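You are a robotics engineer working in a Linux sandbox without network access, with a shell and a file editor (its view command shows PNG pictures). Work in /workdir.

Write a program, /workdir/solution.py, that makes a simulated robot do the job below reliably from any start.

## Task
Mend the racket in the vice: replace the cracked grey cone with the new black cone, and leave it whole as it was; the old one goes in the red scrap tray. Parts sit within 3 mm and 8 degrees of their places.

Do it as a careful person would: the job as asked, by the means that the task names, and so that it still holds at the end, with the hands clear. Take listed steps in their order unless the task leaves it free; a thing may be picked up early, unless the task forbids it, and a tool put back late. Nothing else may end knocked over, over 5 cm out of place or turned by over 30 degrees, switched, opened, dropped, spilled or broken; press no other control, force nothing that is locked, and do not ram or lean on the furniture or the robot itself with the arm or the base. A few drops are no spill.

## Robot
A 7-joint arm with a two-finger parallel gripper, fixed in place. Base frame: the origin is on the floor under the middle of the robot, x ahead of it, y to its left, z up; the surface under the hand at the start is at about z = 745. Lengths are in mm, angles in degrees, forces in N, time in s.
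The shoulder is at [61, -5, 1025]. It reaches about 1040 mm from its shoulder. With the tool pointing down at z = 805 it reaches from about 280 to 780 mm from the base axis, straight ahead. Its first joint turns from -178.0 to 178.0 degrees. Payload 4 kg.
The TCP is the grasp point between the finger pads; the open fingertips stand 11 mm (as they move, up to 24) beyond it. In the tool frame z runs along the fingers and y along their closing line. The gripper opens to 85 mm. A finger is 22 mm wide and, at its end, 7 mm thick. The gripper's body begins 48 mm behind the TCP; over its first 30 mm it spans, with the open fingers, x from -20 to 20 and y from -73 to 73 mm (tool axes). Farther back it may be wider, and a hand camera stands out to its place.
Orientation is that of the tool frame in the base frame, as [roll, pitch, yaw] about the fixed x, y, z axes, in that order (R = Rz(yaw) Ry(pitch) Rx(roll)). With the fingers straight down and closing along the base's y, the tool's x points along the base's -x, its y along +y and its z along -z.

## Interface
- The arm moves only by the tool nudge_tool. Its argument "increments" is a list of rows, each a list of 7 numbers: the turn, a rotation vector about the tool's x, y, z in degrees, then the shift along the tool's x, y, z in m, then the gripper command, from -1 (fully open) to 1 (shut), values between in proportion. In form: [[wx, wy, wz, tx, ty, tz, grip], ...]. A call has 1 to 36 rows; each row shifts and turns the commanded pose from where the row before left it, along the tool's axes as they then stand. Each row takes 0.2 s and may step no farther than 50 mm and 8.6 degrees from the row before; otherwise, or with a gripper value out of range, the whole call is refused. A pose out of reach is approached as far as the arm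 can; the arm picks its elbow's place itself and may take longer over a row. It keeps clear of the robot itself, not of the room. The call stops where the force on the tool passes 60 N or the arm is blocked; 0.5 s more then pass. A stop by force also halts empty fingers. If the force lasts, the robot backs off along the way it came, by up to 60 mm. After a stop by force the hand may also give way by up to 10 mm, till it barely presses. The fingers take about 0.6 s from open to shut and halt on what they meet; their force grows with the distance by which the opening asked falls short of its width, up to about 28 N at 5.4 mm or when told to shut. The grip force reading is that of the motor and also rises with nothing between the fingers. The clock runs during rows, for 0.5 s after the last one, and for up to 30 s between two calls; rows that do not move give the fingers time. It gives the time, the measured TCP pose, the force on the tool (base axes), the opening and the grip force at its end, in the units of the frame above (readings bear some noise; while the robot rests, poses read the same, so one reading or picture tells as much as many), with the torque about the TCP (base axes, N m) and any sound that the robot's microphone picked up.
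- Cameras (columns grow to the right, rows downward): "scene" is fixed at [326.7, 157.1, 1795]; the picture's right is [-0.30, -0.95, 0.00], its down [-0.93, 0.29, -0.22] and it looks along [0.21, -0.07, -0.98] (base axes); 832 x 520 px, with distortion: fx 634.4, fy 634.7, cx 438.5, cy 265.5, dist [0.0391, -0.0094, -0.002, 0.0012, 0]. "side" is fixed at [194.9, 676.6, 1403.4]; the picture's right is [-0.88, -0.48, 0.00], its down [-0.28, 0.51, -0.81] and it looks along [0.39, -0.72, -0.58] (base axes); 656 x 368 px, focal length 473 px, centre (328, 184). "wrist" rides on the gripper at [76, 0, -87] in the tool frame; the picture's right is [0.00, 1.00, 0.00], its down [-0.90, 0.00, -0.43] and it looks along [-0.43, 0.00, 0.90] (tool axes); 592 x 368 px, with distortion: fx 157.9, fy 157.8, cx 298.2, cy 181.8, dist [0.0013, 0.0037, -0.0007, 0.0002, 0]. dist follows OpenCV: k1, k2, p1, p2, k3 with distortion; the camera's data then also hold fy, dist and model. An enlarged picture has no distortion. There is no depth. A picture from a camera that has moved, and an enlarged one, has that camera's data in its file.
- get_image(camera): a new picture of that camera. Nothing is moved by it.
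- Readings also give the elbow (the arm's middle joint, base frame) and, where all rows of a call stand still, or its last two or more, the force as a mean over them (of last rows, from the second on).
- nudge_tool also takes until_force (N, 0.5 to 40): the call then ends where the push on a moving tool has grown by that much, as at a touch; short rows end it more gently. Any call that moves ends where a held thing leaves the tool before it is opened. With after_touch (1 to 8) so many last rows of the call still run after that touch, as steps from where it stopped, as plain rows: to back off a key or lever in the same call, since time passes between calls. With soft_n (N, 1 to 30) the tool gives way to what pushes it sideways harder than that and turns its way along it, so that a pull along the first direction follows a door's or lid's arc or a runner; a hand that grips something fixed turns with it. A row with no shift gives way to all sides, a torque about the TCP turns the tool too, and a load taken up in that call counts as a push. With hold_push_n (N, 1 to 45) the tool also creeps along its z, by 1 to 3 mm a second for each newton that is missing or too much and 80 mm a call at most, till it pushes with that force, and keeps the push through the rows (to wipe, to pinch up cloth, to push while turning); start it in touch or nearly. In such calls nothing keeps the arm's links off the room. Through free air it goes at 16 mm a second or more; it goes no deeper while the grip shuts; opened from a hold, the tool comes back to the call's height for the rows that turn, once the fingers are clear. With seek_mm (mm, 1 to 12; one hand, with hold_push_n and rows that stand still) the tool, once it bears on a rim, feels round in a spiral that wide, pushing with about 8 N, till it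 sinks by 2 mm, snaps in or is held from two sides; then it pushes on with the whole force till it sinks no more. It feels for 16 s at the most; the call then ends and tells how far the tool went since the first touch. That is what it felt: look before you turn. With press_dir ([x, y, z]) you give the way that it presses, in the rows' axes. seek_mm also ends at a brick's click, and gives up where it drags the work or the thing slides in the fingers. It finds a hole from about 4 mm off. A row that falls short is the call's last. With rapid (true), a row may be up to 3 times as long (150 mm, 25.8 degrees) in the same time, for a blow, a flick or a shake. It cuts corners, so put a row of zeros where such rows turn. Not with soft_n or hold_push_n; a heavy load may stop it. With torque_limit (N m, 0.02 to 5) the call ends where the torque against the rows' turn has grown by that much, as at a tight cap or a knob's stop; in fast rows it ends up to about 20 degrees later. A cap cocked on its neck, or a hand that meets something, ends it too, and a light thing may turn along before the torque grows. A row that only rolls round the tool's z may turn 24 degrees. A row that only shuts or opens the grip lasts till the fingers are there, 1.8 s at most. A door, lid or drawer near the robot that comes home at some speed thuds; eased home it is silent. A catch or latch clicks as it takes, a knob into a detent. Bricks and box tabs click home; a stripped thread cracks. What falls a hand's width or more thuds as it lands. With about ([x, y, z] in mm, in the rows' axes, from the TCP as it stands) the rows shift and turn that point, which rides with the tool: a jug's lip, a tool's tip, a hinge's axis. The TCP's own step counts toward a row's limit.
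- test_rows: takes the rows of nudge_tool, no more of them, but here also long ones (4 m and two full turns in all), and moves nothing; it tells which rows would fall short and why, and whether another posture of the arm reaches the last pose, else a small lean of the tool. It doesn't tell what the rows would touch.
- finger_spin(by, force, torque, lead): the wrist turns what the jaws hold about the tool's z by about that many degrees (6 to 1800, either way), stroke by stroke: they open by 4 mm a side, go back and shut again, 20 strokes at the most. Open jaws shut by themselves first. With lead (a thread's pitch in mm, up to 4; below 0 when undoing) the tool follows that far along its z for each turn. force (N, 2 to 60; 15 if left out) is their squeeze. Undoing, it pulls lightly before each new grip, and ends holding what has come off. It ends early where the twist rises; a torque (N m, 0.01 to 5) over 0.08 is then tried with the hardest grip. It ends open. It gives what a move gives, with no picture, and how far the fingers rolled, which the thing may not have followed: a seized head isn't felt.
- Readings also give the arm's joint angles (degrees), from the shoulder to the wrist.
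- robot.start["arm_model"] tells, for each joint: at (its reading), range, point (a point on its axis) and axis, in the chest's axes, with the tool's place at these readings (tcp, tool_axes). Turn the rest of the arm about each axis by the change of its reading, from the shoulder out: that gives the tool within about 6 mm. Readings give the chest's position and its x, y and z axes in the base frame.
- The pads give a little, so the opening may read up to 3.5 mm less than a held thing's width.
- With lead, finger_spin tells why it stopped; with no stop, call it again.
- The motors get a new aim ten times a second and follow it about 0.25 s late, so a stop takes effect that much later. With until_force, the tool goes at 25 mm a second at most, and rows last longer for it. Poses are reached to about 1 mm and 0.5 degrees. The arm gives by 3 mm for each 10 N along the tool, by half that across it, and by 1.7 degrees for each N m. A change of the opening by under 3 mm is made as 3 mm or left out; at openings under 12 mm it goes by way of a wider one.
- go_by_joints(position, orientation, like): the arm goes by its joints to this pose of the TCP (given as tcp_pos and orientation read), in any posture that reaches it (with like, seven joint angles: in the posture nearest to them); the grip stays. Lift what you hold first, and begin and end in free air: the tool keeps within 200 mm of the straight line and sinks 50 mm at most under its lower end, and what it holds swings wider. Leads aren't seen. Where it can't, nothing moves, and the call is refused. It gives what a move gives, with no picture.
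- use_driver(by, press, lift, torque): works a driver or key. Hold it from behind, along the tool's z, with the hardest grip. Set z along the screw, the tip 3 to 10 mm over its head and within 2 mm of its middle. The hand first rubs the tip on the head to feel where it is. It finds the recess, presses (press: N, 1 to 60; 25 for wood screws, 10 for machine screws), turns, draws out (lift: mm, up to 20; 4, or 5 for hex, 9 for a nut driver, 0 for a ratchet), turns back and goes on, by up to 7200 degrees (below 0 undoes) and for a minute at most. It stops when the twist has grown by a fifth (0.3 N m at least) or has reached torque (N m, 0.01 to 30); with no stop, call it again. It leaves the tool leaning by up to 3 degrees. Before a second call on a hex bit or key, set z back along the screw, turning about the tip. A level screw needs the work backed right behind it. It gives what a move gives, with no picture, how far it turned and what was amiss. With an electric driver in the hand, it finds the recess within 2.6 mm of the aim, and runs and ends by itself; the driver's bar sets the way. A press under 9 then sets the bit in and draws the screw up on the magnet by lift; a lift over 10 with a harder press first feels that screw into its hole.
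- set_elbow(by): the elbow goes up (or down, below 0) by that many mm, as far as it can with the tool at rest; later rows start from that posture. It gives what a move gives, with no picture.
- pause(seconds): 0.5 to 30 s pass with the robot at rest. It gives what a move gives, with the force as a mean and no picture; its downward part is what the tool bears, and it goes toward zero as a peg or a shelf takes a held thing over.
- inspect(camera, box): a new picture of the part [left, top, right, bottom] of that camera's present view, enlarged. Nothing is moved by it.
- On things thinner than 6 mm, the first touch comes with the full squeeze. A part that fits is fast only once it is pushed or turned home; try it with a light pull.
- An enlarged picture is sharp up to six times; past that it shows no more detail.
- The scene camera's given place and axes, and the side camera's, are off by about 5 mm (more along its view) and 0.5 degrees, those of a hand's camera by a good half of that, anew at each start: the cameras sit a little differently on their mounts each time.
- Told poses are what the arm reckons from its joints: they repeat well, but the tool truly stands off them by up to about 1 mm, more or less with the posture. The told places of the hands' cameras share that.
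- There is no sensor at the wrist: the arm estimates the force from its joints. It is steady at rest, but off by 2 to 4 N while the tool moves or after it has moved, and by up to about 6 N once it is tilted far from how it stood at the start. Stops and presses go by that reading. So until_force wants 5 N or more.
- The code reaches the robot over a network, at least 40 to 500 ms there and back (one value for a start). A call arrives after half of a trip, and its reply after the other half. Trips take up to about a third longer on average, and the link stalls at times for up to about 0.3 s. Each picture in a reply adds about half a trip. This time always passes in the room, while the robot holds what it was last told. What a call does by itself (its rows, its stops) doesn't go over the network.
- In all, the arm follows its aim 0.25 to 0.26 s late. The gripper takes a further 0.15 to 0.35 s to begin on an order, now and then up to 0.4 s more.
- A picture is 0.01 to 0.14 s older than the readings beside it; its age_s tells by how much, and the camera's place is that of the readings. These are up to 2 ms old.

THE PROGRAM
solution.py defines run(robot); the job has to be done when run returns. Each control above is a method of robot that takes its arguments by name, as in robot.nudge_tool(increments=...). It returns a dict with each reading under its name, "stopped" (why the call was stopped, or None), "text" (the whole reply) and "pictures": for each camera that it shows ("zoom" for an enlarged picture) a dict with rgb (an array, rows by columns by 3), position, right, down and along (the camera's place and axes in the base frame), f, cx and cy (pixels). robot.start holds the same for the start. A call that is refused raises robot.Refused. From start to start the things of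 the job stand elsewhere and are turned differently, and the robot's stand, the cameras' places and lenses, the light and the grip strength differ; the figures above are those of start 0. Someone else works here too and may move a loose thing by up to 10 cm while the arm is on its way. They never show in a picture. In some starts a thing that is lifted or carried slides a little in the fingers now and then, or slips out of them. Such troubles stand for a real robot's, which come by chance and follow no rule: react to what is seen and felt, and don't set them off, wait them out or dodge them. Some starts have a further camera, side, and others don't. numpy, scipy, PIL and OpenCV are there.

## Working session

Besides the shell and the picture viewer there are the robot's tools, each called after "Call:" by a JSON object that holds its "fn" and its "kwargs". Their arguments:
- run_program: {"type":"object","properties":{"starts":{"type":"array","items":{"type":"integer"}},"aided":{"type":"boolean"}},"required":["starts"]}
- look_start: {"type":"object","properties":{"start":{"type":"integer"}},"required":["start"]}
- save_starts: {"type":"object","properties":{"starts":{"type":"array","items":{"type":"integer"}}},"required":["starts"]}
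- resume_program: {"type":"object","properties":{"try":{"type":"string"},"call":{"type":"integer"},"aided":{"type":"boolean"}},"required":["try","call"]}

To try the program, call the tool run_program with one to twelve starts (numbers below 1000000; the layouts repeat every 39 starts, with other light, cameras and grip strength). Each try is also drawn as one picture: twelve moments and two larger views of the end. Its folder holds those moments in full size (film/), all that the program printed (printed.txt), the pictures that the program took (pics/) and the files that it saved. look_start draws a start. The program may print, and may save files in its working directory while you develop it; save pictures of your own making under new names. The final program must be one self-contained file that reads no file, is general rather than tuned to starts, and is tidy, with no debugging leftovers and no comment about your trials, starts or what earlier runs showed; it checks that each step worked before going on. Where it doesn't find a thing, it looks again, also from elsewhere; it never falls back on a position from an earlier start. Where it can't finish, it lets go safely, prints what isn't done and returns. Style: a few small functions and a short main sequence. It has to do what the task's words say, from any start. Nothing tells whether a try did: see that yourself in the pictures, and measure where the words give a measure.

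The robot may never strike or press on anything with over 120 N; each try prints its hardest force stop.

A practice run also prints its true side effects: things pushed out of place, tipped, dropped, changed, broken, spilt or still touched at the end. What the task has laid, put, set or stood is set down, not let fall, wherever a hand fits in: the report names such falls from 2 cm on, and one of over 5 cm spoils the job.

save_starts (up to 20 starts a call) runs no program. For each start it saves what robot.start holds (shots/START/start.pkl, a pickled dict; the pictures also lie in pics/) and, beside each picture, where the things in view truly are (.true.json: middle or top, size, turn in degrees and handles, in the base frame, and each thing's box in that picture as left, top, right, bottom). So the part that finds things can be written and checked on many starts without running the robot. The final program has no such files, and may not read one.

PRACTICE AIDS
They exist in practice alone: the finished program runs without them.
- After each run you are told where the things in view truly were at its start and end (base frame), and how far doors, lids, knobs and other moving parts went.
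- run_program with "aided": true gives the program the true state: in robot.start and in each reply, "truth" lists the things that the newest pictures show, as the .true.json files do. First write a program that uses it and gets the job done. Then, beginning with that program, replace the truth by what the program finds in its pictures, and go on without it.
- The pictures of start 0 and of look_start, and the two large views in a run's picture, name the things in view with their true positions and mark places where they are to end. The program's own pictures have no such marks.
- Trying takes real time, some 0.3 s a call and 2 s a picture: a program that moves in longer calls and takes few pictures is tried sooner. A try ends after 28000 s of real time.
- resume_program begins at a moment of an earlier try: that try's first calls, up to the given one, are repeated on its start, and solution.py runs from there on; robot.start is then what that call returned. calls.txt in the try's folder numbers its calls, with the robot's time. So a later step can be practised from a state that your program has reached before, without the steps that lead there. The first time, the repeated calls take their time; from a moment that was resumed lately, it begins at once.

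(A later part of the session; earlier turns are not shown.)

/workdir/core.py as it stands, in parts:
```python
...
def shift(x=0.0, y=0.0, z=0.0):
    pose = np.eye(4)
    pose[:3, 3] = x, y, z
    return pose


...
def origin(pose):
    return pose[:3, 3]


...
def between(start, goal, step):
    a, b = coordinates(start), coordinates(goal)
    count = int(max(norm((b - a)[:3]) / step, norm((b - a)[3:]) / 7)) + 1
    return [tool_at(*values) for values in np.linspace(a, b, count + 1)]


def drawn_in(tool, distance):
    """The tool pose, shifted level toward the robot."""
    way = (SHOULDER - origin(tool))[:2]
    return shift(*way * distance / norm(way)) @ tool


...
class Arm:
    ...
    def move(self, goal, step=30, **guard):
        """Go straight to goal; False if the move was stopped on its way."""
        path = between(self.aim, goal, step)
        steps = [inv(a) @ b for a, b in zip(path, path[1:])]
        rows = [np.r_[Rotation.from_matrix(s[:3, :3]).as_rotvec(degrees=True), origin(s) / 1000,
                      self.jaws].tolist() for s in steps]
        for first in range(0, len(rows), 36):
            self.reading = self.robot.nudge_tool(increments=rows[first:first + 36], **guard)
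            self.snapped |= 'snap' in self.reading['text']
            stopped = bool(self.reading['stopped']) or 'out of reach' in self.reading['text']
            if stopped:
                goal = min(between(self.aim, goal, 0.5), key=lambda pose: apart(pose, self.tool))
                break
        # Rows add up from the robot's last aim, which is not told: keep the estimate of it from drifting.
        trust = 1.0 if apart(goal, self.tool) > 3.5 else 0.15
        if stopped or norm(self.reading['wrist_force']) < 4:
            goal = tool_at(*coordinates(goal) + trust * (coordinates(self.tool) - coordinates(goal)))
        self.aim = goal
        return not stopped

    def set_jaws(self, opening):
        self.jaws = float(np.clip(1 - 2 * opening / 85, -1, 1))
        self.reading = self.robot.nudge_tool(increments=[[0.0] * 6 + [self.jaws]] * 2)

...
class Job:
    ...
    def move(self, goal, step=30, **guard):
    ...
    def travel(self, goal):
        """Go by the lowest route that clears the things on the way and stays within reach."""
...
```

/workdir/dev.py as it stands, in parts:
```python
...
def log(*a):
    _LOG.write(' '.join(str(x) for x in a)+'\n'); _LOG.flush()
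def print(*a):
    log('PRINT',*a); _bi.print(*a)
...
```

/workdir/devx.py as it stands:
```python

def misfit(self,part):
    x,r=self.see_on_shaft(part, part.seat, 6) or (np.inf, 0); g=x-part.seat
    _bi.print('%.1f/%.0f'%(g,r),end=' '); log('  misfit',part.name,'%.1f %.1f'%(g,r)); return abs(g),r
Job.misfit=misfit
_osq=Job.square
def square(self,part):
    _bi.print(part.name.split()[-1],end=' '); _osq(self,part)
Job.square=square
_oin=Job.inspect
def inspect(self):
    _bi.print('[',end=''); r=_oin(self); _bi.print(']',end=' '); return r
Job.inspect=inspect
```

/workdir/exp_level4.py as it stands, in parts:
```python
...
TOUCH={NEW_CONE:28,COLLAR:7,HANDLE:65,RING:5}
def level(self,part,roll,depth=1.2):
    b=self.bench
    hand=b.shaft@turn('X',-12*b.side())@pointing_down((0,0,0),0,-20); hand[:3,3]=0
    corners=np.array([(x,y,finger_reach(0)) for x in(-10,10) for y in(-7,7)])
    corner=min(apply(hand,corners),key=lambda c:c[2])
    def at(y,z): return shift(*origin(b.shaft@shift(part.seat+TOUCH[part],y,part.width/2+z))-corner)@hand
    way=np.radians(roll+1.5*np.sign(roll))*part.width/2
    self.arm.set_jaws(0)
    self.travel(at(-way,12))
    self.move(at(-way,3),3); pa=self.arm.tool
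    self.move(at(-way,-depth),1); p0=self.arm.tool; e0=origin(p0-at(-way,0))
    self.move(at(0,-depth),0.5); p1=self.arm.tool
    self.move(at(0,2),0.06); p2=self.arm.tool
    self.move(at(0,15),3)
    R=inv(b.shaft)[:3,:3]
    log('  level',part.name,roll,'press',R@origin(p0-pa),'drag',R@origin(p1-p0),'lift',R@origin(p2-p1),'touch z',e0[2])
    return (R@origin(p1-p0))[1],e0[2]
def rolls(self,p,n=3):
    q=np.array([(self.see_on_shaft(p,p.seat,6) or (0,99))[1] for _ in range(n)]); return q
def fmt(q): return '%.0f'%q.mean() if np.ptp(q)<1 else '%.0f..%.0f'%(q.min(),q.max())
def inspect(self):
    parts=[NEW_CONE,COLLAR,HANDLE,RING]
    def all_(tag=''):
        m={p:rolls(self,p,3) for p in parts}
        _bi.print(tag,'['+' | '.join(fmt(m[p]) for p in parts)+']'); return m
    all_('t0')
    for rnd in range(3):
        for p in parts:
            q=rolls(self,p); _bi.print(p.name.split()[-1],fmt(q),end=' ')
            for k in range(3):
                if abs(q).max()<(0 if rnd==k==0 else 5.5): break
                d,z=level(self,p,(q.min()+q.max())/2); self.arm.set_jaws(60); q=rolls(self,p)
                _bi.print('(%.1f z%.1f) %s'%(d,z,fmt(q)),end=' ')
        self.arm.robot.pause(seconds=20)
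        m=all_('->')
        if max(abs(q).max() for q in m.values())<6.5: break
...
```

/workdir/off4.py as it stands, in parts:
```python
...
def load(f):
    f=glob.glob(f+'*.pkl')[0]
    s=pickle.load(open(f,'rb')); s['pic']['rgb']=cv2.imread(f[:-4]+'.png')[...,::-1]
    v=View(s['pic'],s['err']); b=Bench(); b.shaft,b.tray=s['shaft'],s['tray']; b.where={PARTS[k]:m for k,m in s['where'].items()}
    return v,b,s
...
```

```bash
cd /workdir; grep -A3 KEYS runs/045_start1000/log.txt | cut -c1-400 | head -6; python3 - <<'EOF'
import json,numpy as np
np.set_printoptions(precision=2,suppress=True,linewidth=200)
for s in (1000,1007):
    d=json.load(open(f'runs/045_start{s}/data.json'))
    p=np.array(d['probe']); 
    print('y',p[:24,1]);print('z',p[:24,2]); print('y2',p[24:,1]);print('z2',p[24:,2]); print('Fy',p[24:,4].round(0));print('Fz',p[24:,5].round(0))
    for k in('s1','s2'):
        print(k,d[k][0][:2],d[k][-1][:2]); a=np.array([r[2:] for r in d[k]]); print(a[:,0].round(1)); print('y',a[:,2].mean().round(2),a[:,2].std().round(2),'z',a[:,3].mean().round(2),'slope y/roll',np.polyfit(np.radians(a[:,0]),a[:,2],1)[0])
EOF
```

```text
KEYS ['stopped', 'text', '5.98 times; it has an f, cx and cy of its own', 'pictures'] ['position', 'right', 'down', 'along', 'f', 'cx', 'cy', 'age_s', 'rgb'] 5.98 times; it has an f, cx and cy of its own
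KEYS ['stopped', 'text', '5.98 times; it has an f, cx and cy of its own', 'pictures'] ['position', 'right', 'down', 'along', 'f', 'cx', 'cy', 'age_s', 'rgb'] 5.98 times; it has an f, cx and cy of its own
exits [[0.6, 0.4], [0.1, 0.7], [0.3, 0.7]] cpu 7
y [ 0.61  0.63  0.58  0.58  0.48  0.42  0.51  0.46 -0.02 -0.15 -0.32 -0.32 -0.44 -0.45 -0.55 -0.65 -0.57 -0.61  0.49  0.57  0.62  0.62  0.7   0.68]
z [ 0.14  0.25  0.25  0.25  0.35  0.35  0.47  0.48  0.68  0.47  0.37  0.37  0.25  0.15  0.15  0.33  0.33  0.33 -0.75 -0.65 -0.65 -0.45 -0.23  0.05]
y2 [ 0.68  0.64  0.64  0.57  0.57  0.53  0.46  0.48  0.06 -0.34 -0.31 -0.42 -0.43 -0.44 -0.46 -0.59 -0.51 -0.45 -0.37 -0.36  0.52  0.79  0.82  0.84]
z2 [ 0.15  0.17  0.27  0.27  0.27  0.27  0.27  0.37  0.52  0.5   0.4   0.4   0.39  0.29  0.29  0.29  0.29  0.39  0.39 -0.73 -0.52 -0.12  0.02  0.02]
Fy [-10. -10. -10.  -8.  -9.  -6.  -4.  -2.   1.   4.   4.   5.   6.   7.   7.   8.   6.   4.   1.   1.  -2.  -3.  -4.  -4.]
Fz [ -2.  -3.  -4.  -4.  -5.  -4.  -3.  -3. -12. -11. -10.  -8.  -7.  -6.  -4.  -3.  -2.  -3.  -1.   4.   4.   2.   3.   3.]
s1 [None, 0.044] [None, 0.024]
[5.8 8.2 1.8 8.4 5.9 2.4 9.  3.2 6.  7.9 2.4 5.9 6.5 2.2 7.5 5.9 3.  9.  2.3 6.6 7.7 2.5 8.3 5.9 3.4 9.5 5.9 5.9 9.1 3.2 5.9 7.6 2.5 8.7 6.4 3.9 9.7 5.8 3.9 9.6 3.2 5.9 7.8 2.8 7.5]
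y -0.23 0.16 z 0.27 slope y/roll 3.8492432539646275
s2 [None, 0.029] [None, 0.044]
[11.7  9.6 10.3 11.7  9.5 10.4 11.5 10.  11.4 11.6 10.1 11.4 11.1 11.9 11.9]
y -0.23 0.05 z 0.24 slope y/roll 3.682109476354843
y [ 0.64  0.66  0.59  0.61  0.53  0.44  0.4  -0.37 -0.45 -0.63 -0.73 -0.81 -0.83 -0.63 -0.68 -0.58 -0.6  -0.54 -0.55 -0.2  -0.12 -0.01 -0.11  0.37]
z [1.12 1.23 1.23 1.33 1.33 1.43 1.45 1.63 1.53 1.53 1.43 1.33 1.23 1.12 0.92 0.72 0.62 0.62 0.62 0.53 0.53 0.55 0.35 0.35]
y2 [ 0.64  0.69  0.63  0.57  0.57  0.6   0.54  0.45  0.39  0.09 -0.01 -0.59 -0.63 -0.52 -0.34 -0.28 -0.28  0.    0.08  0.23  0.31  0.39  0.39  0.48]
z2 [0.58 0.78 1.08 0.97 1.18 0.88 0.77 0.68 0.58 0.37 0.38 0.57 0.37 0.37 0.47 0.37 0.37 0.37 0.37 0.45 0.47 0.47 0.57 0.57]
Fy [ -8.  -7.  -8.  -6.  -6.  -6.  -4.  -3.  -2.  -1.   0.   2.   2.   3.   2.   1.   0.  -1.  -2.  -4.  -6.  -8.  -8. -10.]
Fz [ 1.  0.  0.  0.  1.  1.  1.  3.  4.  6.  6.  7.  8. 10. 11. 12. 14. 13. 13. 12. 10. 11.  9.  7.]
s1 [None, 0.131] [None, 0.123]
[-6.4 -1.  -0.1 -1.9 -6.9 -7.  -2.6 -0.1 -2.9 -7.4 -6.8 -1.6 -1.  -6.  -7.6 -5.  -0.2 -3.8 -6.8 -7.5 -3.5 -0.9 -2.8 -7.3 -7.3 -2.9 -1.2 -5.  -7.6 -5.2 -1.2 -3.8 -7.9 -5.7 -2.8 -2.  -6.7 -8.2 -5.
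 -1.3 -4.9 -8.3 -5.4 -1.7 -3. ]
y 0.1 0.18 z 0.18 slope y/roll 3.8098936130849324
s2 [None, 0.106] [None, 0.131]
[ -6.2  -7.6 -11.3  -9.4  -6.8  -8.  -11.3 -10.7  -8.5  -7.4 -10.8 -11.4  -8.6  -8.1 -10. ]
y 0.1 0.12 z 0.05 slope y/roll 3.9035350999263
```

```bash
cd /workdir; for s in 1000 1005; do grep "  level " runs/044_start$s/log.txt | sed -E 's/([0-9]\.[0-9])[0-9]+/\1/g' | head -14; done; grep "level<" runs/044_start1005/log.txt | head -8 | cut -c1-200
```

```text
  level new cone -3.9 press [-0.1 -0.7 -2.8] drag [ 0.1 -0.   0. ] lift [1.5 1.3 2.4] touch z 0.0
  level collar -4.9 press [ 0.3 -0.5 -2.7] drag [-0.2 -1.5 -0.3] lift [1.2 0.7 3.7] touch z 0.3
  level collar -2.5 press [ 0.5  0.5 -4.1] drag [-0.1 -0.8  0.1] lift [1.1 1.  3.3] touch z 0.1
  level handle -9.4 press [ 0.3 -1.3 -2.3] drag [-0.  -1.7 -0.2] lift [1.4 1.8 3. ] touch z 0.6
  level handle -6.1 press [ 0.5 -0.1 -3. ] drag [-0.1 -1.  -0.3] lift [1.5 1.4 3.9] touch z 0.4
  level handle -7.4 press [-0.  -0.5 -1.8] drag [ 0.1 -1.3  0. ] lift [2.5 0.9 1.9] touch z 0.6
  level balance ring 12.1 press [-0.  -0.1 -3.6] drag [-0.3  2.4  0.9] lift [1.6 2.2 3. ] touch z -0.7
  level balance ring -8.1 press [ 0.3 -1.2 -1.9] drag [-0.3 -1.1 -0.3] lift [1.4 1.7 3.2] touch z 0.4
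  level balance ring -4.5 press [ 0.1 -0.7 -2.9] drag [-0.  -0.6 -0.3] lift [1.3 0.2 3.1] touch z 0.5
  level new cone -7.8 press [-0.2  0.7 -2.5] drag [ 0.4 -3.1 -0.7] lift [1.4 1.9 3.5] touch z 0.6
  level collar -8.8 press [-0.  -0.1 -2.9] drag [ 0.1 -2.  -0.4] lift [2.  0.9 4.3] touch z 0.6
  level collar -8.8 press [ 0.1 -1.  -2.5] drag [ 0.1 -2.7 -0.3] lift [1.1 1.7 3.2] touch z 0.2
  level handle -7.2 press [ 0.3 -0.  -2.9] drag [-0.4 -1.7  0.1] lift [2.1 1.  2.9] touch z 0.4
  level handle -7.1 press [ 0.2 -0.9 -2.4] drag [ 0.1 -0.6 -0.3] lift [1.8 1.2 2.8] touch z 0.6
  level new cone -1.0 press [ 0.  -1.3 -1.9] drag [0. 0. 0.] lift [1.9 2.2 2.8] touch z 1.1
  level new cone -5.3 press [ 0.4 -0.5 -1.9] drag [ 0.3 -1.7 -0.6] lift [1.5 1.9 2.9] touch z 1.8
  level new cone -7.2 press [ 0.1 -1.  -0.8] drag [ 0.  -1.4 -0.4] lift [1.3 1.5 2.5] touch z 1.5
  level collar 13.9 press [ 0.5 -0.5 -3.3] drag [-0.1  4.2  1.4] lift [2.  2.  2.3] touch z 0.3
  level handle 11.8 press [ 0.1 -0.5 -2.9] drag [0.1 1.9 1.1] lift [1.7 2.9 2.6] touch z 0.3
  level balance ring 6.0 press [-0.5 -0.1 -1.7] drag [ 0.2  0.7 -0.1] lift [1.4 2.3 1.5] touch z 1.3
  level new cone -6.5 press [ 0.  -1.8 -1.5] drag [ 0.1 -2.1 -0.7] lift [1.4 1.3 1.4] touch z 1.9
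  level collar -6.5 press [ 0.2 -1.3 -1.3] drag [-0.1 -1.8 -0.4] lift [1.8 1.8 2.5] touch z 1.8
  level collar -5.4 press [-0.1 -0.5 -0.7] drag [ 0.  -1.9 -0.3] lift [1.5 2.2 1.4] touch z 1.7
  level collar -5.0 press [ 0.2 -1.3 -0.9] drag [ 0.  -1.6 -0.4] lift [1.9 2.1 1.6] touch z 1.7
  level handle 10.2 press [ 0.1 -0.5 -2.7] drag [-0.1  1.6  0.9] lift [2.3 2.9 2.4] touch z 0.7
  level handle 3.1 press [ 0.  -1.1 -1.3] drag [-0.   0.2  0. ] lift [2.6 3.1 1.7] touch z 1.2
  level new cone -6.4 press [ 0.2 -1.2 -2.2] drag [ 0.  -0.8  0. ] lift [1.9 1.6 1.5] touch z 1.4
  level new cone -4.8 press [-0.3 -0.2 -2. ] drag [ 0.3 -1.2 -0.4] lift [1.  1.1 1.2] touch z 1.9
  mv travel<level<inspect         t=374 c=[647.5 187.7 854.3 -94.4 -19.4  12.9] e=[0.  0.1 0.6] F=[-0.3, 0.2, 0.6] op=0.0 j6,7=[60.1, -113.2]  
  mv level<inspect<_persist       t=375 c=[647.7 188.  844.7 -94.4 -19.8  12.7] e=[0.2 0.4 0. ] F=[0.3, -0.1, 0.7] op=0.0 j6,7=[59.7, -113.5]  
  mv level<inspect<_persist       t=377 c=[649.  188.  842.8 -94.5 -19.7  13. ] e=[1.5 0.4 2.3] F=[0.4, -0.9, 4.5] op=0.0 j6,7=[59.2, -113.6]  
  mv level<inspect<_persist       t=378 c=[649.  188.  842.8 -94.5 -19.7  13. ] e=[0.9 0.4 2.3] F=[0.3, -0.8, 4.4] op=0.0 j6,7=[59.2, -113.7]  
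  mv level<inspect<_persist       t=390 c=[646.8 189.9 845.6 -94.4 -19.8  12.7] e=[-1.3  2.3  1.9] F=[-0.3, -0.6, -1.2] op=0.0 j6,7=[59.8, -113.6]  
  mv level<inspect<_persist       t=392 c=[647.1 189.2 857.9 -94.4 -19.8  12.7] e=[-1.   1.6  1.2] F=[0.5, 0.7, -1.2] op=0.0 j6,7=[61.3, -113.3]  
  mv travel<level<inspect         t=401 c=[646.4 188.  854.2 -94.3 -19.3  12.9] e=[-0.1  0.4  0.5] F=[-0.7, 1.7, -0.5] op=0.0 j6,7=[59.8, -113.3]  
  mv level<inspect<_persist       t=402 c=[646.2 187.9 845.4 -94.2 -19.3  12.9] e=[-0.3  0.3  0.7] F=[-0.2, 0.7, 0.4] op=0.0 j6,7=[58.8, -113.4]  
```

```bash
cd /workdir; ls runs/044_start1005 | grep -v "^[0-9]" ; sed -n '240,246p' runs/044_start1005/calls.txt | cut -c1-330
```

```text
calls.txt
film
film.png
log.txt
pics
printed.txt
solution.py
240 424.1 s inspect
241 426.4 s nudge_tool
242 428.4 s nudge_tool
243 429.9 s nudge_tool
244 431.6 s nudge_tool
245 433.1 s nudge_tool
246 441.0 s nudge_tool
```

```bash
cd /workdir; python3 - <<'EOF'
s=open('core.py').read()
def rep(a,b,n=1):
    global s
    assert s.count(a)==n,(s.count(a),a)
    s=s.replace(a,b)
rep('''        path = between(self.aim, goal, step)
        steps = [inv(a) @ b for a, b in zip(path, path[1:])]
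        rows = [np.r_[Rotation.from_matrix(s[:3, :3]).as_rotvec(degrees=True), origin(s) / 1000,
                      self.jaws].tolist() for s in steps]
''','''        rows = [[*row, self.jaws] for row in increments(between(self.aim, goal, step))]
''')
rep('''def drawn_in(tool, distance):''','''def increments(path):
    """Turns and shifts that follow a path, in tenths of a degree and of a millimetre without piling up errors."""
    reached = path[0]
    for pose in path[1:]:
        step = inv(reached) @ pose
        turning, shifting = Rotation.from_matrix(step[:3, :3]).as_rotvec(degrees=True).round(1), origin(step).round(1)
        step = shift(*shifting)
        step[:3, :3] = Rotation.from_rotvec(turning, degrees=True).as_matrix()
        reached = reached @ step
        yield np.r_[turning, shifting / 1000].tolist()


def drawn_in(tool, distance):''')
open('core.py','w').write(s)
s=open('exp_level4.py').read()
a=s.index("    way=np.radians"); b=s.index("def rolls")
s=s[:a].replace("def at(y,z): return shift(*origin(b.shaft@shift(part.seat+TOUCH[part],y,","def at(y,z,x=0): return shift(*origin(b.shaft@shift(part.seat+TOUCH[part]+x,y,").replace("depth=1.2","depth=1.0")+'''    way=np.radians(roll)*part.width/2
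    R=inv(b.shaft)[:3,:3]
    self.arm.set_jaws(0)
    self.travel(at(-way,12))
    self.move(at(-way,2),3); pa=self.arm.tool
    self.move(at(-way,-depth),1); p0=self.arm.tool; e0=origin(p0-at(-way,0))
    y=0
    for k in range(3):
        self.move(at(y,-depth),0.7); p1=self.arm.tool
        err=way-(R@origin(p1-p0))[1]
        if abs(err)<0.2: break
        y+=err
    self.move(at(y,-depth,-2.5),1); p2=self.arm.tool
    self.move(at(y,12,-6),20)
    log('  level',part.name,roll,'press',R@origin(p0-pa),'drag',R@origin(p1-p0),k,'clamp',R@origin(p2-p1),'touch z',e0[2])
    return (R@origin(p1-p0))[1],e0[2]
'''+s[b:]
s=s.replace("(%.1f z%.1f) %s'%(d,z,fmt(q))","> %s'%fmt(q)")
open('exp_level5.py','w').write(s)
EOF
cat core.py dev.py exp_level5.py > solution.py; python3 -c "import solution"
```

```text
(no output)
```

Call:
{"fn": "run_program", "kwargs": {"starts": [1000,1005,1007,1010]}}

```text
start 1000: the program ran to its end; ended at 655 s after 491 calls; force stops 0; side effects: none; picture: runs/046_start1000/film.png
truly, at the start (base frame, mm): new black cone middle [418.0, -38.0, 758.0], turned 61.0 degrees; blue collar middle [646.0, 12.0, 804.0], turned -90.0 degrees; orange racket handle middle [646.0, 85.0, 804.0], turned 90.0 degrees; balance ring middle [646.0, 155.0, 804.0], turned -90.0 degrees; white butt cap middle [646.0, 171.0, 805.0], turned -90.0 degrees; cracked grey cone middle [646.0, -17.0, 804.0], turned -90.0 degrees; red scrap tray top [664.0, 220.0, 749.0], turned 11.0 degrees
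truly, at the end (base frame, mm): new black cone middle [646.0, -17.0, 804.0], turned 0.0 degrees; blue collar middle [646.0, 12.0, 804.0], turned 0.0 degrees; orange racket handle middle [646.0, 84.0, 804.0], turned -180.0 degrees; balance ring middle [646.0, 155.0, 804.0], turned -180.0 degrees; white butt cap middle [646.0, 171.0, 805.0], turned -2.0 degrees; cracked grey cone middle [656.0, 226.0, 763.0], turned -138.0 degrees; red scrap tray top [664.0, 220.0, 749.0], turned 11.0 degrees; red scrap tray middle [664.0, 220.0, 759.0], turned 11.0 degrees; handle leaflet middle [891.0, 120.0, 878.0], turned -88.0 degrees
t0 [4 | 6 | 3 | -4]
cone 4 > -2 collar 3..7 > -3..1 handle 4 > 0 ring -5 > 0..6 > -9..-4 > -9..-4 -> [-2 | -1 | 1 | -9]
cone -2 collar -2 handle 1 ring -9 > 3..5 -> [5 | 6 | 8 | 3..5]
cone 6 > -4 collar 6 > -11..-5 > -10..-5 > -5..-0 handle 12 > 7..11 > 7..11 > 5..7 ring 2..5 -> [-11 | -12 | 6..10 | 3]

start 1005: the program ran to its end; ended at 591 s after 381 calls; force stops 0; side effects: none; picture: runs/046_start1005/film.png
truly, at the start (base frame, mm): new black cone middle [526.0, 104.0, 758.0], turned 65.0 degrees; blue collar middle [646.0, 212.0, 804.0], turned -90.0 degrees; orange racket handle middle [646.0, 285.0, 804.0], turned 90.0 degrees; balance ring middle [646.0, 355.0, 804.0], turned -90.0 degrees; white butt cap middle [646.0, 371.0, 805.0], turned -90.0 degrees; cracked grey cone middle [646.0, 183.0, 804.0], turned -90.0 degrees; red scrap tray top [641.0, 384.0, 749.0], turned 127.0 degrees
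truly, at the end (base frame, mm): new black cone middle [646.0, 183.0, 804.0], turned 0.0 degrees; blue collar middle [646.0, 212.0, 804.0], turned -180.0 degrees; orange racket handle middle [646.0, 284.0, 804.0], turned -180.0 degrees; balance ring middle [646.0, 354.0, 804.0], turned 0.0 degrees; white butt cap middle [646.0, 371.0, 805.0], turned -179.0 degrees; cracked grey cone middle [627.0, 401.0, 761.0], turned -54.0 degrees; red scrap tray top [641.0, 384.0, 749.0], turned 127.0 degrees; red scrap tray middle [641.0, 384.0, 759.0], turned 127.0 degrees; handle leaflet middle [902.0, 383.0, 878.0], turned -91.0 degrees
t0 [-4 | 8 | -4..-2 | -4..1]
cone -3 > -1 collar 8 > -2..1 handle -6 > 1..3 ring -0 > -1..3 -> [-2 | -6 | 7..8 | -4..2]
cone -2 collar -6 > 6 > -10..-8 > 2..4 handle 12 > 2 ring -1 -> [-1 | 3..6 | 2 | 0]

start 1007: the program ran to its end; ended at 511 s after 332 calls; force stops 0; side effects: none; picture: runs/046_start1007/film.png
truly, at the start (base frame, mm): new black cone middle [424.0, -27.0, 758.0], turned 95.0 degrees; blue collar middle [596.0, 62.0, 804.0], turned -90.0 degrees; orange racket handle middle [596.0, 135.0, 804.0], turned 90.0 degrees; balance ring middle [596.0, 205.0, 804.0], turned -90.0 degrees; white butt cap middle [596.0, 221.0, 805.0], turned -90.0 degrees; cracked grey cone middle [596.0, 33.0, 804.0], turned -90.0 degrees; red scrap tray top [628.0, 65.0, 749.0], turned 111.0 degrees
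truly, at the end (base frame, mm): new black cone middle [596.0, 33.0, 804.0], turned -180.0 degrees; blue collar middle [596.0, 62.0, 804.0], turned -180.0 degrees; orange racket handle middle [596.0, 134.0, 804.0], turned 0.0 degrees; balance ring middle [596.0, 204.0, 804.0], turned -180.0 degrees; white butt cap middle [596.0, 221.0, 805.0], turned -3.0 degrees; cracked grey cone middle [639.0, 59.0, 761.0], turned 180.0 degrees; red scrap tray top [628.0, 66.0, 749.0], turned 111.0 degrees; red scrap tray middle [628.0, 66.0, 759.0], turned 111.0 degrees; handle leaflet middle [850.0, 18.0, 878.0], turned -92.0 degrees
t0 [-7 | -17 | -5 | -0..2]
cone -7..-5 > 2 collar -12 > -5..5 handle -7..-5 > -8..-2 > -0 ring 2..7 > -6..0 > -6..1 > -2..5 -> [2 | 1 | -0 | -5..5]

start 1010: the program ran to its end; ended at 550 s after 398 calls; force stops 0; side effects: none; picture: runs/046_start1010/film.png
truly, at the start (base frame, mm): new black cone middle [407.0, 80.0, 758.0], turned 73.0 degrees; blue collar middle [596.0, 162.0, 804.0], turned -90.0 degrees; orange racket handle middle [596.0, 234.0, 804.0], turned 90.0 degrees; balance ring middle [596.0, 304.0, 804.0], turned -90.0 degrees; white butt cap middle [596.0, 321.0, 805.0], turned -90.0 degrees; cracked grey cone middle [596.0, 133.0, 804.0], turned -90.0 degrees; red scrap tray top [669.0, 349.0, 749.0], turned 80.0 degrees
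truly, at the end (base frame, mm): new black cone middle [596.0, 132.0, 805.0], turned -177.0 degrees; blue collar middle [596.0, 162.0, 805.0], turned 0.0 degrees; orange racket handle middle [596.0, 234.0, 804.0], turned 0.0 degrees; balance ring middle [596.0, 304.0, 804.0], turned 0.0 degrees; white butt cap middle [596.0, 321.0, 805.0], turned 0.0 degrees; cracked grey cone middle [669.0, 347.0, 761.0], turned 0.0 degrees; red scrap tray top [669.0, 349.0, 749.0], turned 80.0 degrees; red scrap tray middle [669.0, 349.0, 759.0], turned 80.0 degrees; handle leaflet middle [858.0, 285.0, 878.0], turned -89.0 degrees
t0 [-1 | -3 | -4 | -1..5]
cone -1 > 3 collar -3 > 1..7 > 0..3 handle -2..2 > -0 ring 4 > -2..5 -> [6 | 7 | 5 | 0..5]
cone 6 > 1 collar 4..6 > -8..-3 > -5..2 handle -5..1 ring 0..7 > -3..1 -> [1 | -5 | -4 | -4..-0]
```

```bash
cd /workdir && wc -l core.py dev.py devx.py exp_level5.py && sed -n 1,420p core.py
```

```text
 1009 core.py
   78 dev.py
   13 devx.py
   47 exp_level5.py
 1147 total
"""Mend the racket: strip the grip off its shaft, scrap the cracked cone, rebuild with the new one.

Poses are 4 x 4 matrices, lengths are in mm. A part's frame lies in the middle of its front face
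(the one toward the racket's head), with x along its bore and z through a flat. The shaft's frame
is that of a seated cone. Things are found by fitting their edges to the hand camera's pictures.
"""
from collections import namedtuple
from contextlib import suppress
from itertools import dropwhile, product

import cv2
import numpy as np
from numpy.linalg import inv, norm
from scipy.optimize import differential_evolution
from scipy.spatial.transform import Rotation

TABLE = 745.0
SHAFT_HEIGHT = 59.5
TIP = 213.5
SHOULDER = np.array([61.0, -5.0, 1025.0])
UPPER_ARM, FOREARM, HAND_LENGTH = 421.0, 314.0, 309.5
TRAY_LENGTH, TRAY_WIDTH, TRAY_RIM, TRAY_FLOOR = 120.0, 95.0, 28.0, 4.0
SPREAD = 16.0
STANDOFF = 12.0
GOOD_FIT = 0.2
TRIES = 5


class Mishap(Exception):
    """A step did not work."""


# ---------------------------------------------------------------- geometry

def shift(x=0.0, y=0.0, z=0.0):
    pose = np.eye(4)
    pose[:3, 3] = x, y, z
    return pose


def turn(order, *degrees):
    pose = np.eye(4)
    pose[:3, :3] = Rotation.from_euler(order, [degrees], degrees=True).as_matrix()[0]
    return pose


def apply(pose, points):
    return points @ np.swapaxes(pose[..., :3, :3], -1, -2) + pose[..., None, :3, 3]


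def origin(pose):
    return pose[:3, 3]


def bearing(vector):
    return np.degrees(np.arctan2(vector[1], vector[0]))


def pointing_down(place, heading, tilt=15):
    """Tool pose whose camera looks toward heading, the fingers leaning that way by tilt."""
    return shift(*place) @ turn('ZY', heading, 180 - tilt)


LOOKOUTS = [pointing_down((x, y, TABLE + 335), heading, 0) for x, y, heading in
            [(540, 100, 180), (520, -130, 180), (500, 300, 180), (460, -50, 90), (460, 250, 270)]]


def coordinates(tool):
    """Place, yaw, pitch and roll of the tool, with the yaw that the wrist can take."""
    yaw, pitch, roll = Rotation.from_matrix((tool @ turn('X', 180))[:3, :3]).as_euler('ZYX', degrees=True)
    arm = bearing(origin(tool) - SHOULDER)
    return np.r_[origin(tool), arm + (yaw - arm + 180) % 360 - 180, pitch, roll]


def tool_at(x, y, z, yaw, pitch, roll):
    return shift(x, y, z) @ turn('ZYX', yaw, pitch, roll + 180)


def apart(one, other):
    """Distance of two tool poses, a degree counting as a millimetre."""
    return norm(coordinates(one) - coordinates(other))


def between(start, goal, step):
    a, b = coordinates(start), coordinates(goal)
    count = int(max(norm((b - a)[:3]) / step, norm((b - a)[3:]) / 7)) + 1
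    return [tool_at(*values) for values in np.linspace(a, b, count + 1)]


def increments(path):
    """Turns and shifts that follow a path, in tenths of a degree and of a millimetre without piling up errors."""
    reached = path[0]
    for pose in path[1:]:
        step = inv(reached) @ pose
        turning, shifting = Rotation.from_matrix(step[:3, :3]).as_rotvec(degrees=True).round(1), origin(step).round(1)
        step = shift(*shifting)
        step[:3, :3] = Rotation.from_rotvec(turning, degrees=True).as_matrix()
        reached = reached @ step
        yield np.r_[turning, shifting / 1000].tolist()


def drawn_in(tool, distance):
    """The tool pose, shifted level toward the robot."""
    way = (SHOULDER - origin(tool))[:2]
    return shift(*way * distance / norm(way)) @ tool


def routes(start, goal):
    """Waypoints that lead up from start and across to over goal; the low and straight routes first."""
    for height in min(start[2, 3], goal[2, 3]) + np.arange(0, 300, 15):
        up, over = (shift(z=max(height - end[2, 3], 0)) @ end for end in (start, goal))
        yield [up, over]
        halfway = tool_at(*(coordinates(up) + coordinates(over)) / 2)
        yield [up, drawn_in(halfway, 100), over]
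        yield [up, drawn_in(up, 130), drawn_in(over, 130), over]


def reachable(tool):
    """Whether elbow and wrist stay within their ranges at this pose."""
    wrist = origin(tool) - HAND_LENGTH * tool[:3, 2] - SHOULDER
    span = norm(wrist)
    if tool[2, 2] > -0.65 or not 300 < span < UPPER_ARM + FOREARM - 8:
        return False
    bend = np.arccos((span ** 2 + FOREARM ** 2 - UPPER_ARM ** 2) / (2 * span * FOREARM))
    forearm = turn('ZY', bearing(wrist), np.degrees(bend - np.arcsin(wrist[2] / span)))[:3, 0]
    twist = coordinates(tool)[3] - bearing(origin(tool) - SHOULDER)
    return forearm @ tool[:3, 2] > np.cos(np.radians(110)) and abs(twist) < 160


def box_points(box, gap=6.0):
    """Points on the faces of a box that is given as its x, y and z ranges."""
    ticks = [np.linspace(low, high, int(abs(high - low) / gap) + 2) for low, high in box]
    points = np.stack(np.meshgrid(*ticks), axis=-1).reshape(-1, 3)
    return points[(points[..., None] == np.array(box)).any(axis=(1, 2))]


# ---------------------------------------------------------------- shapes

def outline(edges, gap=2.0):
    """Points along edges (start, end, normals of the two faces), with directions and normals."""
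    rows = []
    for start, end, *normals in edges:
        way = np.subtract(end, start)
        count = max(1, round(norm(way) / gap))
        rows += [[start + way * (k + 0.5) / count, way / norm(way), *normals] for k in range(count)]
    return np.array(rows, np.float32).transpose(1, 0, 2)


def octagon_edges(profile, bores):
    """Edges of an eight-sided part; profile lists (x, width across flats), bores the open ends."""
    def corner(i, k):
        angle, radius = (k + 0.5) * np.pi / 4, profile[i][1] / 2 / np.cos(np.pi / 8)
        return profile[i][0], radius * np.cos(angle), radius * np.sin(angle)

    def facet(i, k):
        if not 0 <= i < len(profile) - 1:
            return np.sign(i), 0, 0
        run, rise = np.subtract(profile[i + 1], profile[i]) * (1, 0.5)
        return -rise, run * np.cos(k * np.pi / 4), run * np.sin(k * np.pi / 4)

    edges = []
    for i, k in product(range(len(profile)), range(8)):
        edges.append((corner(i, k - 1), corner(i, k), facet(i - 1, k), facet(i, k)))
        if i + 1 < len(profile) and profile[i + 1][0] - profile[i][0] > 3:
            edges.append((corner(i, k), corner(i + 1, k), facet(i, k), facet(i, k + 1)))
    for x in bores:
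        rim = [(x, 5 * np.cos(a), 5 * np.sin(a)) for a in np.linspace(0, 2 * np.pi, 17)]
        face = (1 if x else -1, 0, 0)
        edges += [(a, b, face, face) for a, b in zip(rim, rim[1:])]
    return edges


def tray_outline():
    up, edges = (0, 0, 1), []
    for inset in (0, 3):
        x, y = TRAY_LENGTH / 2 - inset, TRAY_WIDTH / 2 - inset
        for s in (-1, 1):
            edges += [((8 - x, s * y, TRAY_RIM), (x - 8, s * y, TRAY_RIM), up, up),
                      ((s * x, 8 - y, TRAY_RIM), (s * x, y - 8, TRAY_RIM), up, up)]
    return outline(edges, 3.0)


def finger_outline():
    """Edges of the fully open finger pads, in the tool's frame."""
    pad = [((9.6, 43.4, 9.5), (9.6, 49.3, 9.5)), ((7.6, 41.9, 9.5), (-6.6, 41.9, 9.5)),
           ((-9.6, 41.9, 6.5), (-9.6, 41.9, -26.3)), ((9.6, 50, 8.5), (9.6, 50, 2.5)),
           ((-9.6, 42.2, -27.3), (-9.6, 43.9, -27.3))]
    back = (0, 0, -1)
    return outline([(np.multiply(a, (1, s, 1)), np.multiply(b, (1, s, 1)), back, back)
                    for a, b in pad for s in (-1, 1)], 1.0)


def finger_reach(opening):
    """How far the fingertips stand beyond the TCP."""
    return np.sqrt(57.5 ** 2 - (opening / 2 - 5.5) ** 2) - 33.5


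def hand_points(opening):
    """Points on the fingers, the gripper's body and its camera, in the tool's frame."""
    tip, inner = finger_reach(opening), opening / 2
    points = [box_points(box, 12) for box in ([(-20, 20), (-73, 73), (-78, -48)],
                                              [(-68, 100), (-22, 22), (-130, -80)],
                                              [(-40, 40), (-45, 45), (-150, -78)])]
    for box in ([(-11, 11), (inner, inner + 8.5), (tip - 38, tip)],
                [(-15, 15), (inner, inner + 34), (-48, tip - 38)]):
        points += [box_points(box), box_points(box) * (1, -1, 1)]
    return np.vstack(points)


Grip = namedtuple('Grip', 'tool width stance')


class Part:
    """A part of the racket's grip: its shape, its seat on the shaft and the ways to hold it."""

    def __init__(self, name, profile, seat, hold, blind=False):
        self.name, self.profile, self.seat = name, profile, seat
        self.length, self.width = profile[-1][0], max(width for _, width in profile)
        half, middle = self.width / 2, self.length / 2
        self.box = [(0, self.length), (-half, half), (-half, half)]
        self.middle, self.flip = shift(middle), shift(self.length) @ turn('Z', 180)
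        self.outline = outline(octagon_edges(profile, [0] if blind else [0, self.length]))
        self.lying = shift(-middle, 0, half)
        self.rests = [turn('Z', heading) @ self.lying for heading in range(0, 360, 10)]
        self.grip, self.upright_grip = self.pinch(hold, 0, 15), self.pinch(hold, 0, 0)
        self.grips = [self.pinch(hold, heading, tilt) for tilt in (15, 0, -15) for heading in (0, 180)]
        if self.length < 60:
            on_rear, on_front = turn('Y', 90) @ shift(-self.length), turn('Y', -90)
            self.rests += [turn('Z', heading) @ end for end in (on_rear, on_front) for heading in (0, 15, 30)]
            self.grips += [self.pinch(middle, heading, tilt) for tilt in (0, 15, -15) for heading in (90, -90)]
            self.grips += [self.pinch(self.length - 9.1, 0, 45), self.pinch(self.length - 9.1, 180, -45),
                           self.pinch(9.1, 180, 45), self.pinch(9.1, 0, -45),
                           self.pinch(self.length - 1.5, 0, 90)._replace(stance=on_rear),
                           self.pinch(1.5, 180, 90)._replace(stance=on_front)]

    def pinch(self, x, heading, tilt):
        """Grip with the fingertips at x, as deep as they go without touching the table."""
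        width = self.length if heading % 180 else self.width
        depth = self.width / 2 - 1.3 - 11 * abs(np.sin(np.radians(tilt)))
        return Grip(pointing_down((x, 0, -depth), heading, tilt) @ shift(z=-finger_reach(width)), width, self.lying)


CONE_PROFILE = [(0, 12.8), (20.2, 25), (45, 25)]
OLD_CONE = Part('cracked cone', CONE_PROFILE, seat=0, hold=36)
NEW_CONE = Part('new cone', CONE_PROFILE, seat=0, hold=36)
COLLAR = Part('collar', [(0, 26), (0.5, 27), (13.5, 27), (14, 26)], seat=45, hold=15.5)
HANDLE = Part('handle', [(0, 23.4), (0.8, 25), (129.3, 25), (130, 23.6)], seat=59, hold=45)
RING = Part('balance ring', [(0, 23), (0.5, 24), (9.5, 24), (10, 23)], seat=189.3, hold=16.5)
CAP = Part('butt cap', [(0, 28.2), (0.9, 30), (20.2, 30), (22, 26.4)], seat=199.5, hold=15, blind=True)
GRIP_PARTS = [COLLAR, HANDLE, RING, CAP]

# Shaft, ferrule, vice and racket head as boxes in the shaft's frame.
FIXTURE = [[(-70, TIP), (-4, 4), (-4, 4)], [(-12, 0), (-6, 6), (-6, 6)],
           [(-510, -48), (-52, 52), (-60, -43)], [(-510, -68), (-36, 36), (-60, 14)],
           [(-485, -195), (-102, 102), (-9, 9)]]


def racket_outline():
    """The outer edges of the assembled grip, in the shaft's frame."""
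    pieces = []
    for part in [OLD_CONE] + GRIP_PARTS:
        edges = part.outline[:, norm(part.outline[0, :, 1:], axis=1) > 5.5]
        edges[0, :, 0] += part.seat
        pieces.append(edges[:, ::2] if part is HANDLE else edges)
    return np.concatenate(pieces, axis=1)


RACKET_OUTLINE, TRAY_OUTLINE, FINGER_OUTLINE = racket_outline(), tray_outline(), finger_outline()
TRAY_RESTS = [turn('Z', heading) for heading in range(0, 180, 5)]
TRAY_WALLS = [[(s * 57 - 3, s * 57 + 3), (-47.5, 47.5), (0, TRAY_RIM)] for s in (-1, 1)]
TRAY_WALLS += [[(-60, 60), (s * 44.5 - 3, s * 44.5 + 3), (0, TRAY_RIM)] for s in (-1, 1)]
TRAY_RIMS = [[x, y, (TRAY_RIM - 2, TRAY_RIM)] for x, y, _ in TRAY_WALLS]


# ---------------------------------------------------------------- seeing

class View:
    """A picture with its camera and its field of edges. Pixels are complex numbers."""

    def __init__(self, picture, eye_error=np.zeros(3)):
        self.pose = shift(*picture['position'])
        self.pose[:3, :3] = np.c_[picture['right'], picture['down'], picture['along']]
        self.pose = self.pose @ shift(*eye_error)
        self.focal, self.centre = float(picture['f']), complex(picture['cx'], picture['cy'])
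        self.rgb = cv2.GaussianBlur(picture['rgb'].astype(np.float32), (0, 0), 1.0)
        # Squaring doubles an edge's angle, so that it does not matter which side is the brighter.
        field = -((cv2.Sobel(self.rgb, -1, 1, 0) + 1j * cv2.Sobel(self.rgb, -1, 0, 1)) ** 2).sum(axis=2)
        power = np.abs(field) + 1e-6
        # Only the crests of narrow edges count: shadows make wide ones.
        crest = (power / cv2.dilate(power, np.ones((5, 5)))) ** 2
        narrow = cv2.morphologyEx(power, cv2.MORPH_TOPHAT, np.ones((7, 7))) / power
        field *= crest * narrow ** 2 / (power + 12 * np.median(power))
        self.field = np.dstack([field.real, field.imag]).astype(np.float32)
        self.open = np.ones(power.shape, np.uint8)

    def hide(self, things):
        """Leave out of account what these boxes cover."""
        for pose, box in things:
            pixels = self.project(box_points(np.add(box, (-2, 2)), 500), pose)
            cv2.fillConvexPoly(self.open, cv2.convexHull(np.int32(np.c_[pixels.real, pixels.imag])), 0)
        return self

    def project(self, points, poses=np.eye(4)):
        seen = apply(np.float32(inv(self.pose) @ poses), np.float32(points))
        return self.centre + (seen[..., 0] + 1j * seen[..., 1]) * (self.focal / np.maximum(seen[..., 2], 1))

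    def edges(self, blurs):
        blurred = [cv2.GaussianBlur(self.field, (0, 0), b) * np.hypot(1, 1.15 * b) for b in blurs]
        return np.mean(blurred, axis=0, dtype=np.float32) * self.open[..., None]

    def matches(self, edges, model, poses):
        """For each pose and each point of the model: its match with an edge, its weight and its doubled angle."""
        points, ways, *normals = model
        pixels = self.project(points, poses)
        way = self.project(points + ways, poses) - pixels + 1e-4
        angle = way / way.conj()
        found = sample(edges, pixels).view(np.complex64)[..., 0]
        eye = np.float32(inv(poses) @ self.pose)[:, :3, 3]
        facing = np.any([eye @ normal.T > (points * normal).sum(axis=1) for normal in normals], axis=0)
        weight = facing / facing.sum(axis=1, keepdims=True)
        shown = np.maximum((weight * (found != 0)).sum(axis=1, keepdims=True), 0.6)
        return (found * angle.conj()).real * weight / shown, weight, angle

    def agreement(self, edges, model, poses):
        """For each pose, how well the model's visible edges lie on the picture's."""
        return self.matches(edges, model, poses)[0].sum(axis=1)

    def score(self, model, pose):
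        """The agreement of one pose, cut down where all edges that match run the same way."""
        match, weight, angle = self.matches(self.edges([1]), model, pose[None])
        crosswise = (match.sum() - abs((match * angle).sum())) / (1 - abs((weight * angle).sum()))
        return min(match.sum(), 1.5 * crosswise)

    def colours(self):
        """Masks of what is orange, blue and red, judged against the table's colour."""
        tint = self.rgb / np.median(self.rgb[:len(self.rgb) // 2], axis=(0, 1))
        r, g, b = np.moveaxis(tint / (tint.sum(axis=2, keepdims=True) + 0.2), 2, 0)
        masks = dict(orange=(r - b > 0.24) & (g - b > 0.08), blue=b - r > 0.13,
                     red=(r - g > 0.14) & (g - b < 0.05))
        return {name: mask.astype(np.float32) for name, mask in masks.items()}

    def blobs(self, mask, height):
        """Places at that height of the mask's patches within the arm's reach, with their areas."""
        _, _, stats, pixels = cv2.connectedComponentsWithStats(mask.astype(np.uint8))
        found = []
        for (u, v), count in zip(pixels[1:], stats[1:, cv2.CC_STAT_AREA]):
            ray = self.pose[:3, :3] @ [u - self.centre.real, v - self.centre.imag, self.focal]
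            scale = (height - self.pose[2, 3]) / min(ray[2], -1)
            place = origin(self.pose) + ray * scale
            if place[0] > 150 and norm(place - SHOULDER) < 1000:
                found.append((place, count * scale ** 2 * self.focal / abs(ray[2])))
        return sorted(found, key=lambda blob: -blob[1])


def sample(image, pixels):
    return cv2.remap(image, np.float32(pixels.real), np.float32(pixels.imag), cv2.INTER_LINEAR)


def fit(views, model, pivot, span, local=np.eye(4), blurs=(3, 1)):
    """Best pose, and its score, of a model that stands at local in the frame pivot.

    span tells how far the pivot may shift along and turn about its own axes.
    """
    span = np.array(span, float)
    free = span > 0
    fields = [view.edges(blurs) for view in views]

    def poses(values):
        steps = np.zeros((values.shape[1], 6))
        steps[:, free] = values.T
        moves = np.tile(np.eye(4), (len(steps), 1, 1))
        moves[:, :3, 3] = steps[:, :3]
        moves[:, :3, :3] = Rotation.from_rotvec(steps[:, 3:], degrees=True).as_matrix()
        return pivot @ moves @ local

    def cost(values):
        return -sum(view.agreement(field, model, poses(values)) for view, field in zip(views, fields))

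    result = differential_evolution(cost, list(zip(-span[free], span[free])), strategy='randtobest1bin',
                                    maxiter=60, popsize=14, tol=1e-3, recombination=0.9, seed=0,
                                    polish=False, init='sobol', updating='deferred', vectorized=True)
    best = poses(result.x[:, None])
    return best[0], np.mean([view.agreement(view.edges([1]), model, best) for view in views])


def guess_shaft(view):
    """Rough shaft pose from the blue collar and the orange handle behind it, or None."""
    masks = view.colours()
    middles = np.linspace(HANDLE.seat + 10, RING.seat - 10, 12)[:, None] * (1, 0, 0)
    poses = np.array([shift(*place) @ turn('Z', heading) @ inv(shift(COLLAR.seat) @ COLLAR.middle)
                      for place, area in view.blobs(masks['blue'], TABLE + SHAFT_HEIGHT) if area > 100
                      for heading in range(0, 360, 2)])
    if not len(poses):
        return None
    cover = sample(cv2.GaussianBlur(masks['orange'], (0, 0), 2), view.project(middles, poses)).mean(axis=1)
    return poses[cover.argmax()] if cover.max() > 0.5 else None


def fit_resting(view, model, rests, place, reach):
    """Best pose, and its score, of a thing that rests in one of these ways within reach of a place."""
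    edges, rough = view.edges([2.5]), []
    sparse = model[:, ::model.shape[1] // 150 + 1]
    ticks = np.linspace(-reach, reach, 21)
    spots = np.array([shift(*place + (x, y, 0)) for x, y in product(ticks, ticks)])
    for rest in rests:
        scores = view.agreement(edges, sparse, spots @ rest)
        rough.append((scores.max(), spots[scores.argmax()], rest))
    rough.sort(key=lambda found: -found[0])
    poses = [fit([view], model, spot, [5, 5, 0, 0, 0, 10], rest)[0] for _, spot, rest in rough[:6]]
    return max(((pose, view.score(model, pose)) for pose in poses), key=lambda found: found[1])


# ---------------------------------------------------------------- the arm

class Arm:
    """Moves to tool poses and takes pictures with the hand's camera."""

    def __init__(self, robot):
        self.robot, self.reading = robot, robot.start
        self.aim, self.jaws, self.snapped = self.tool, -1.0, False
```

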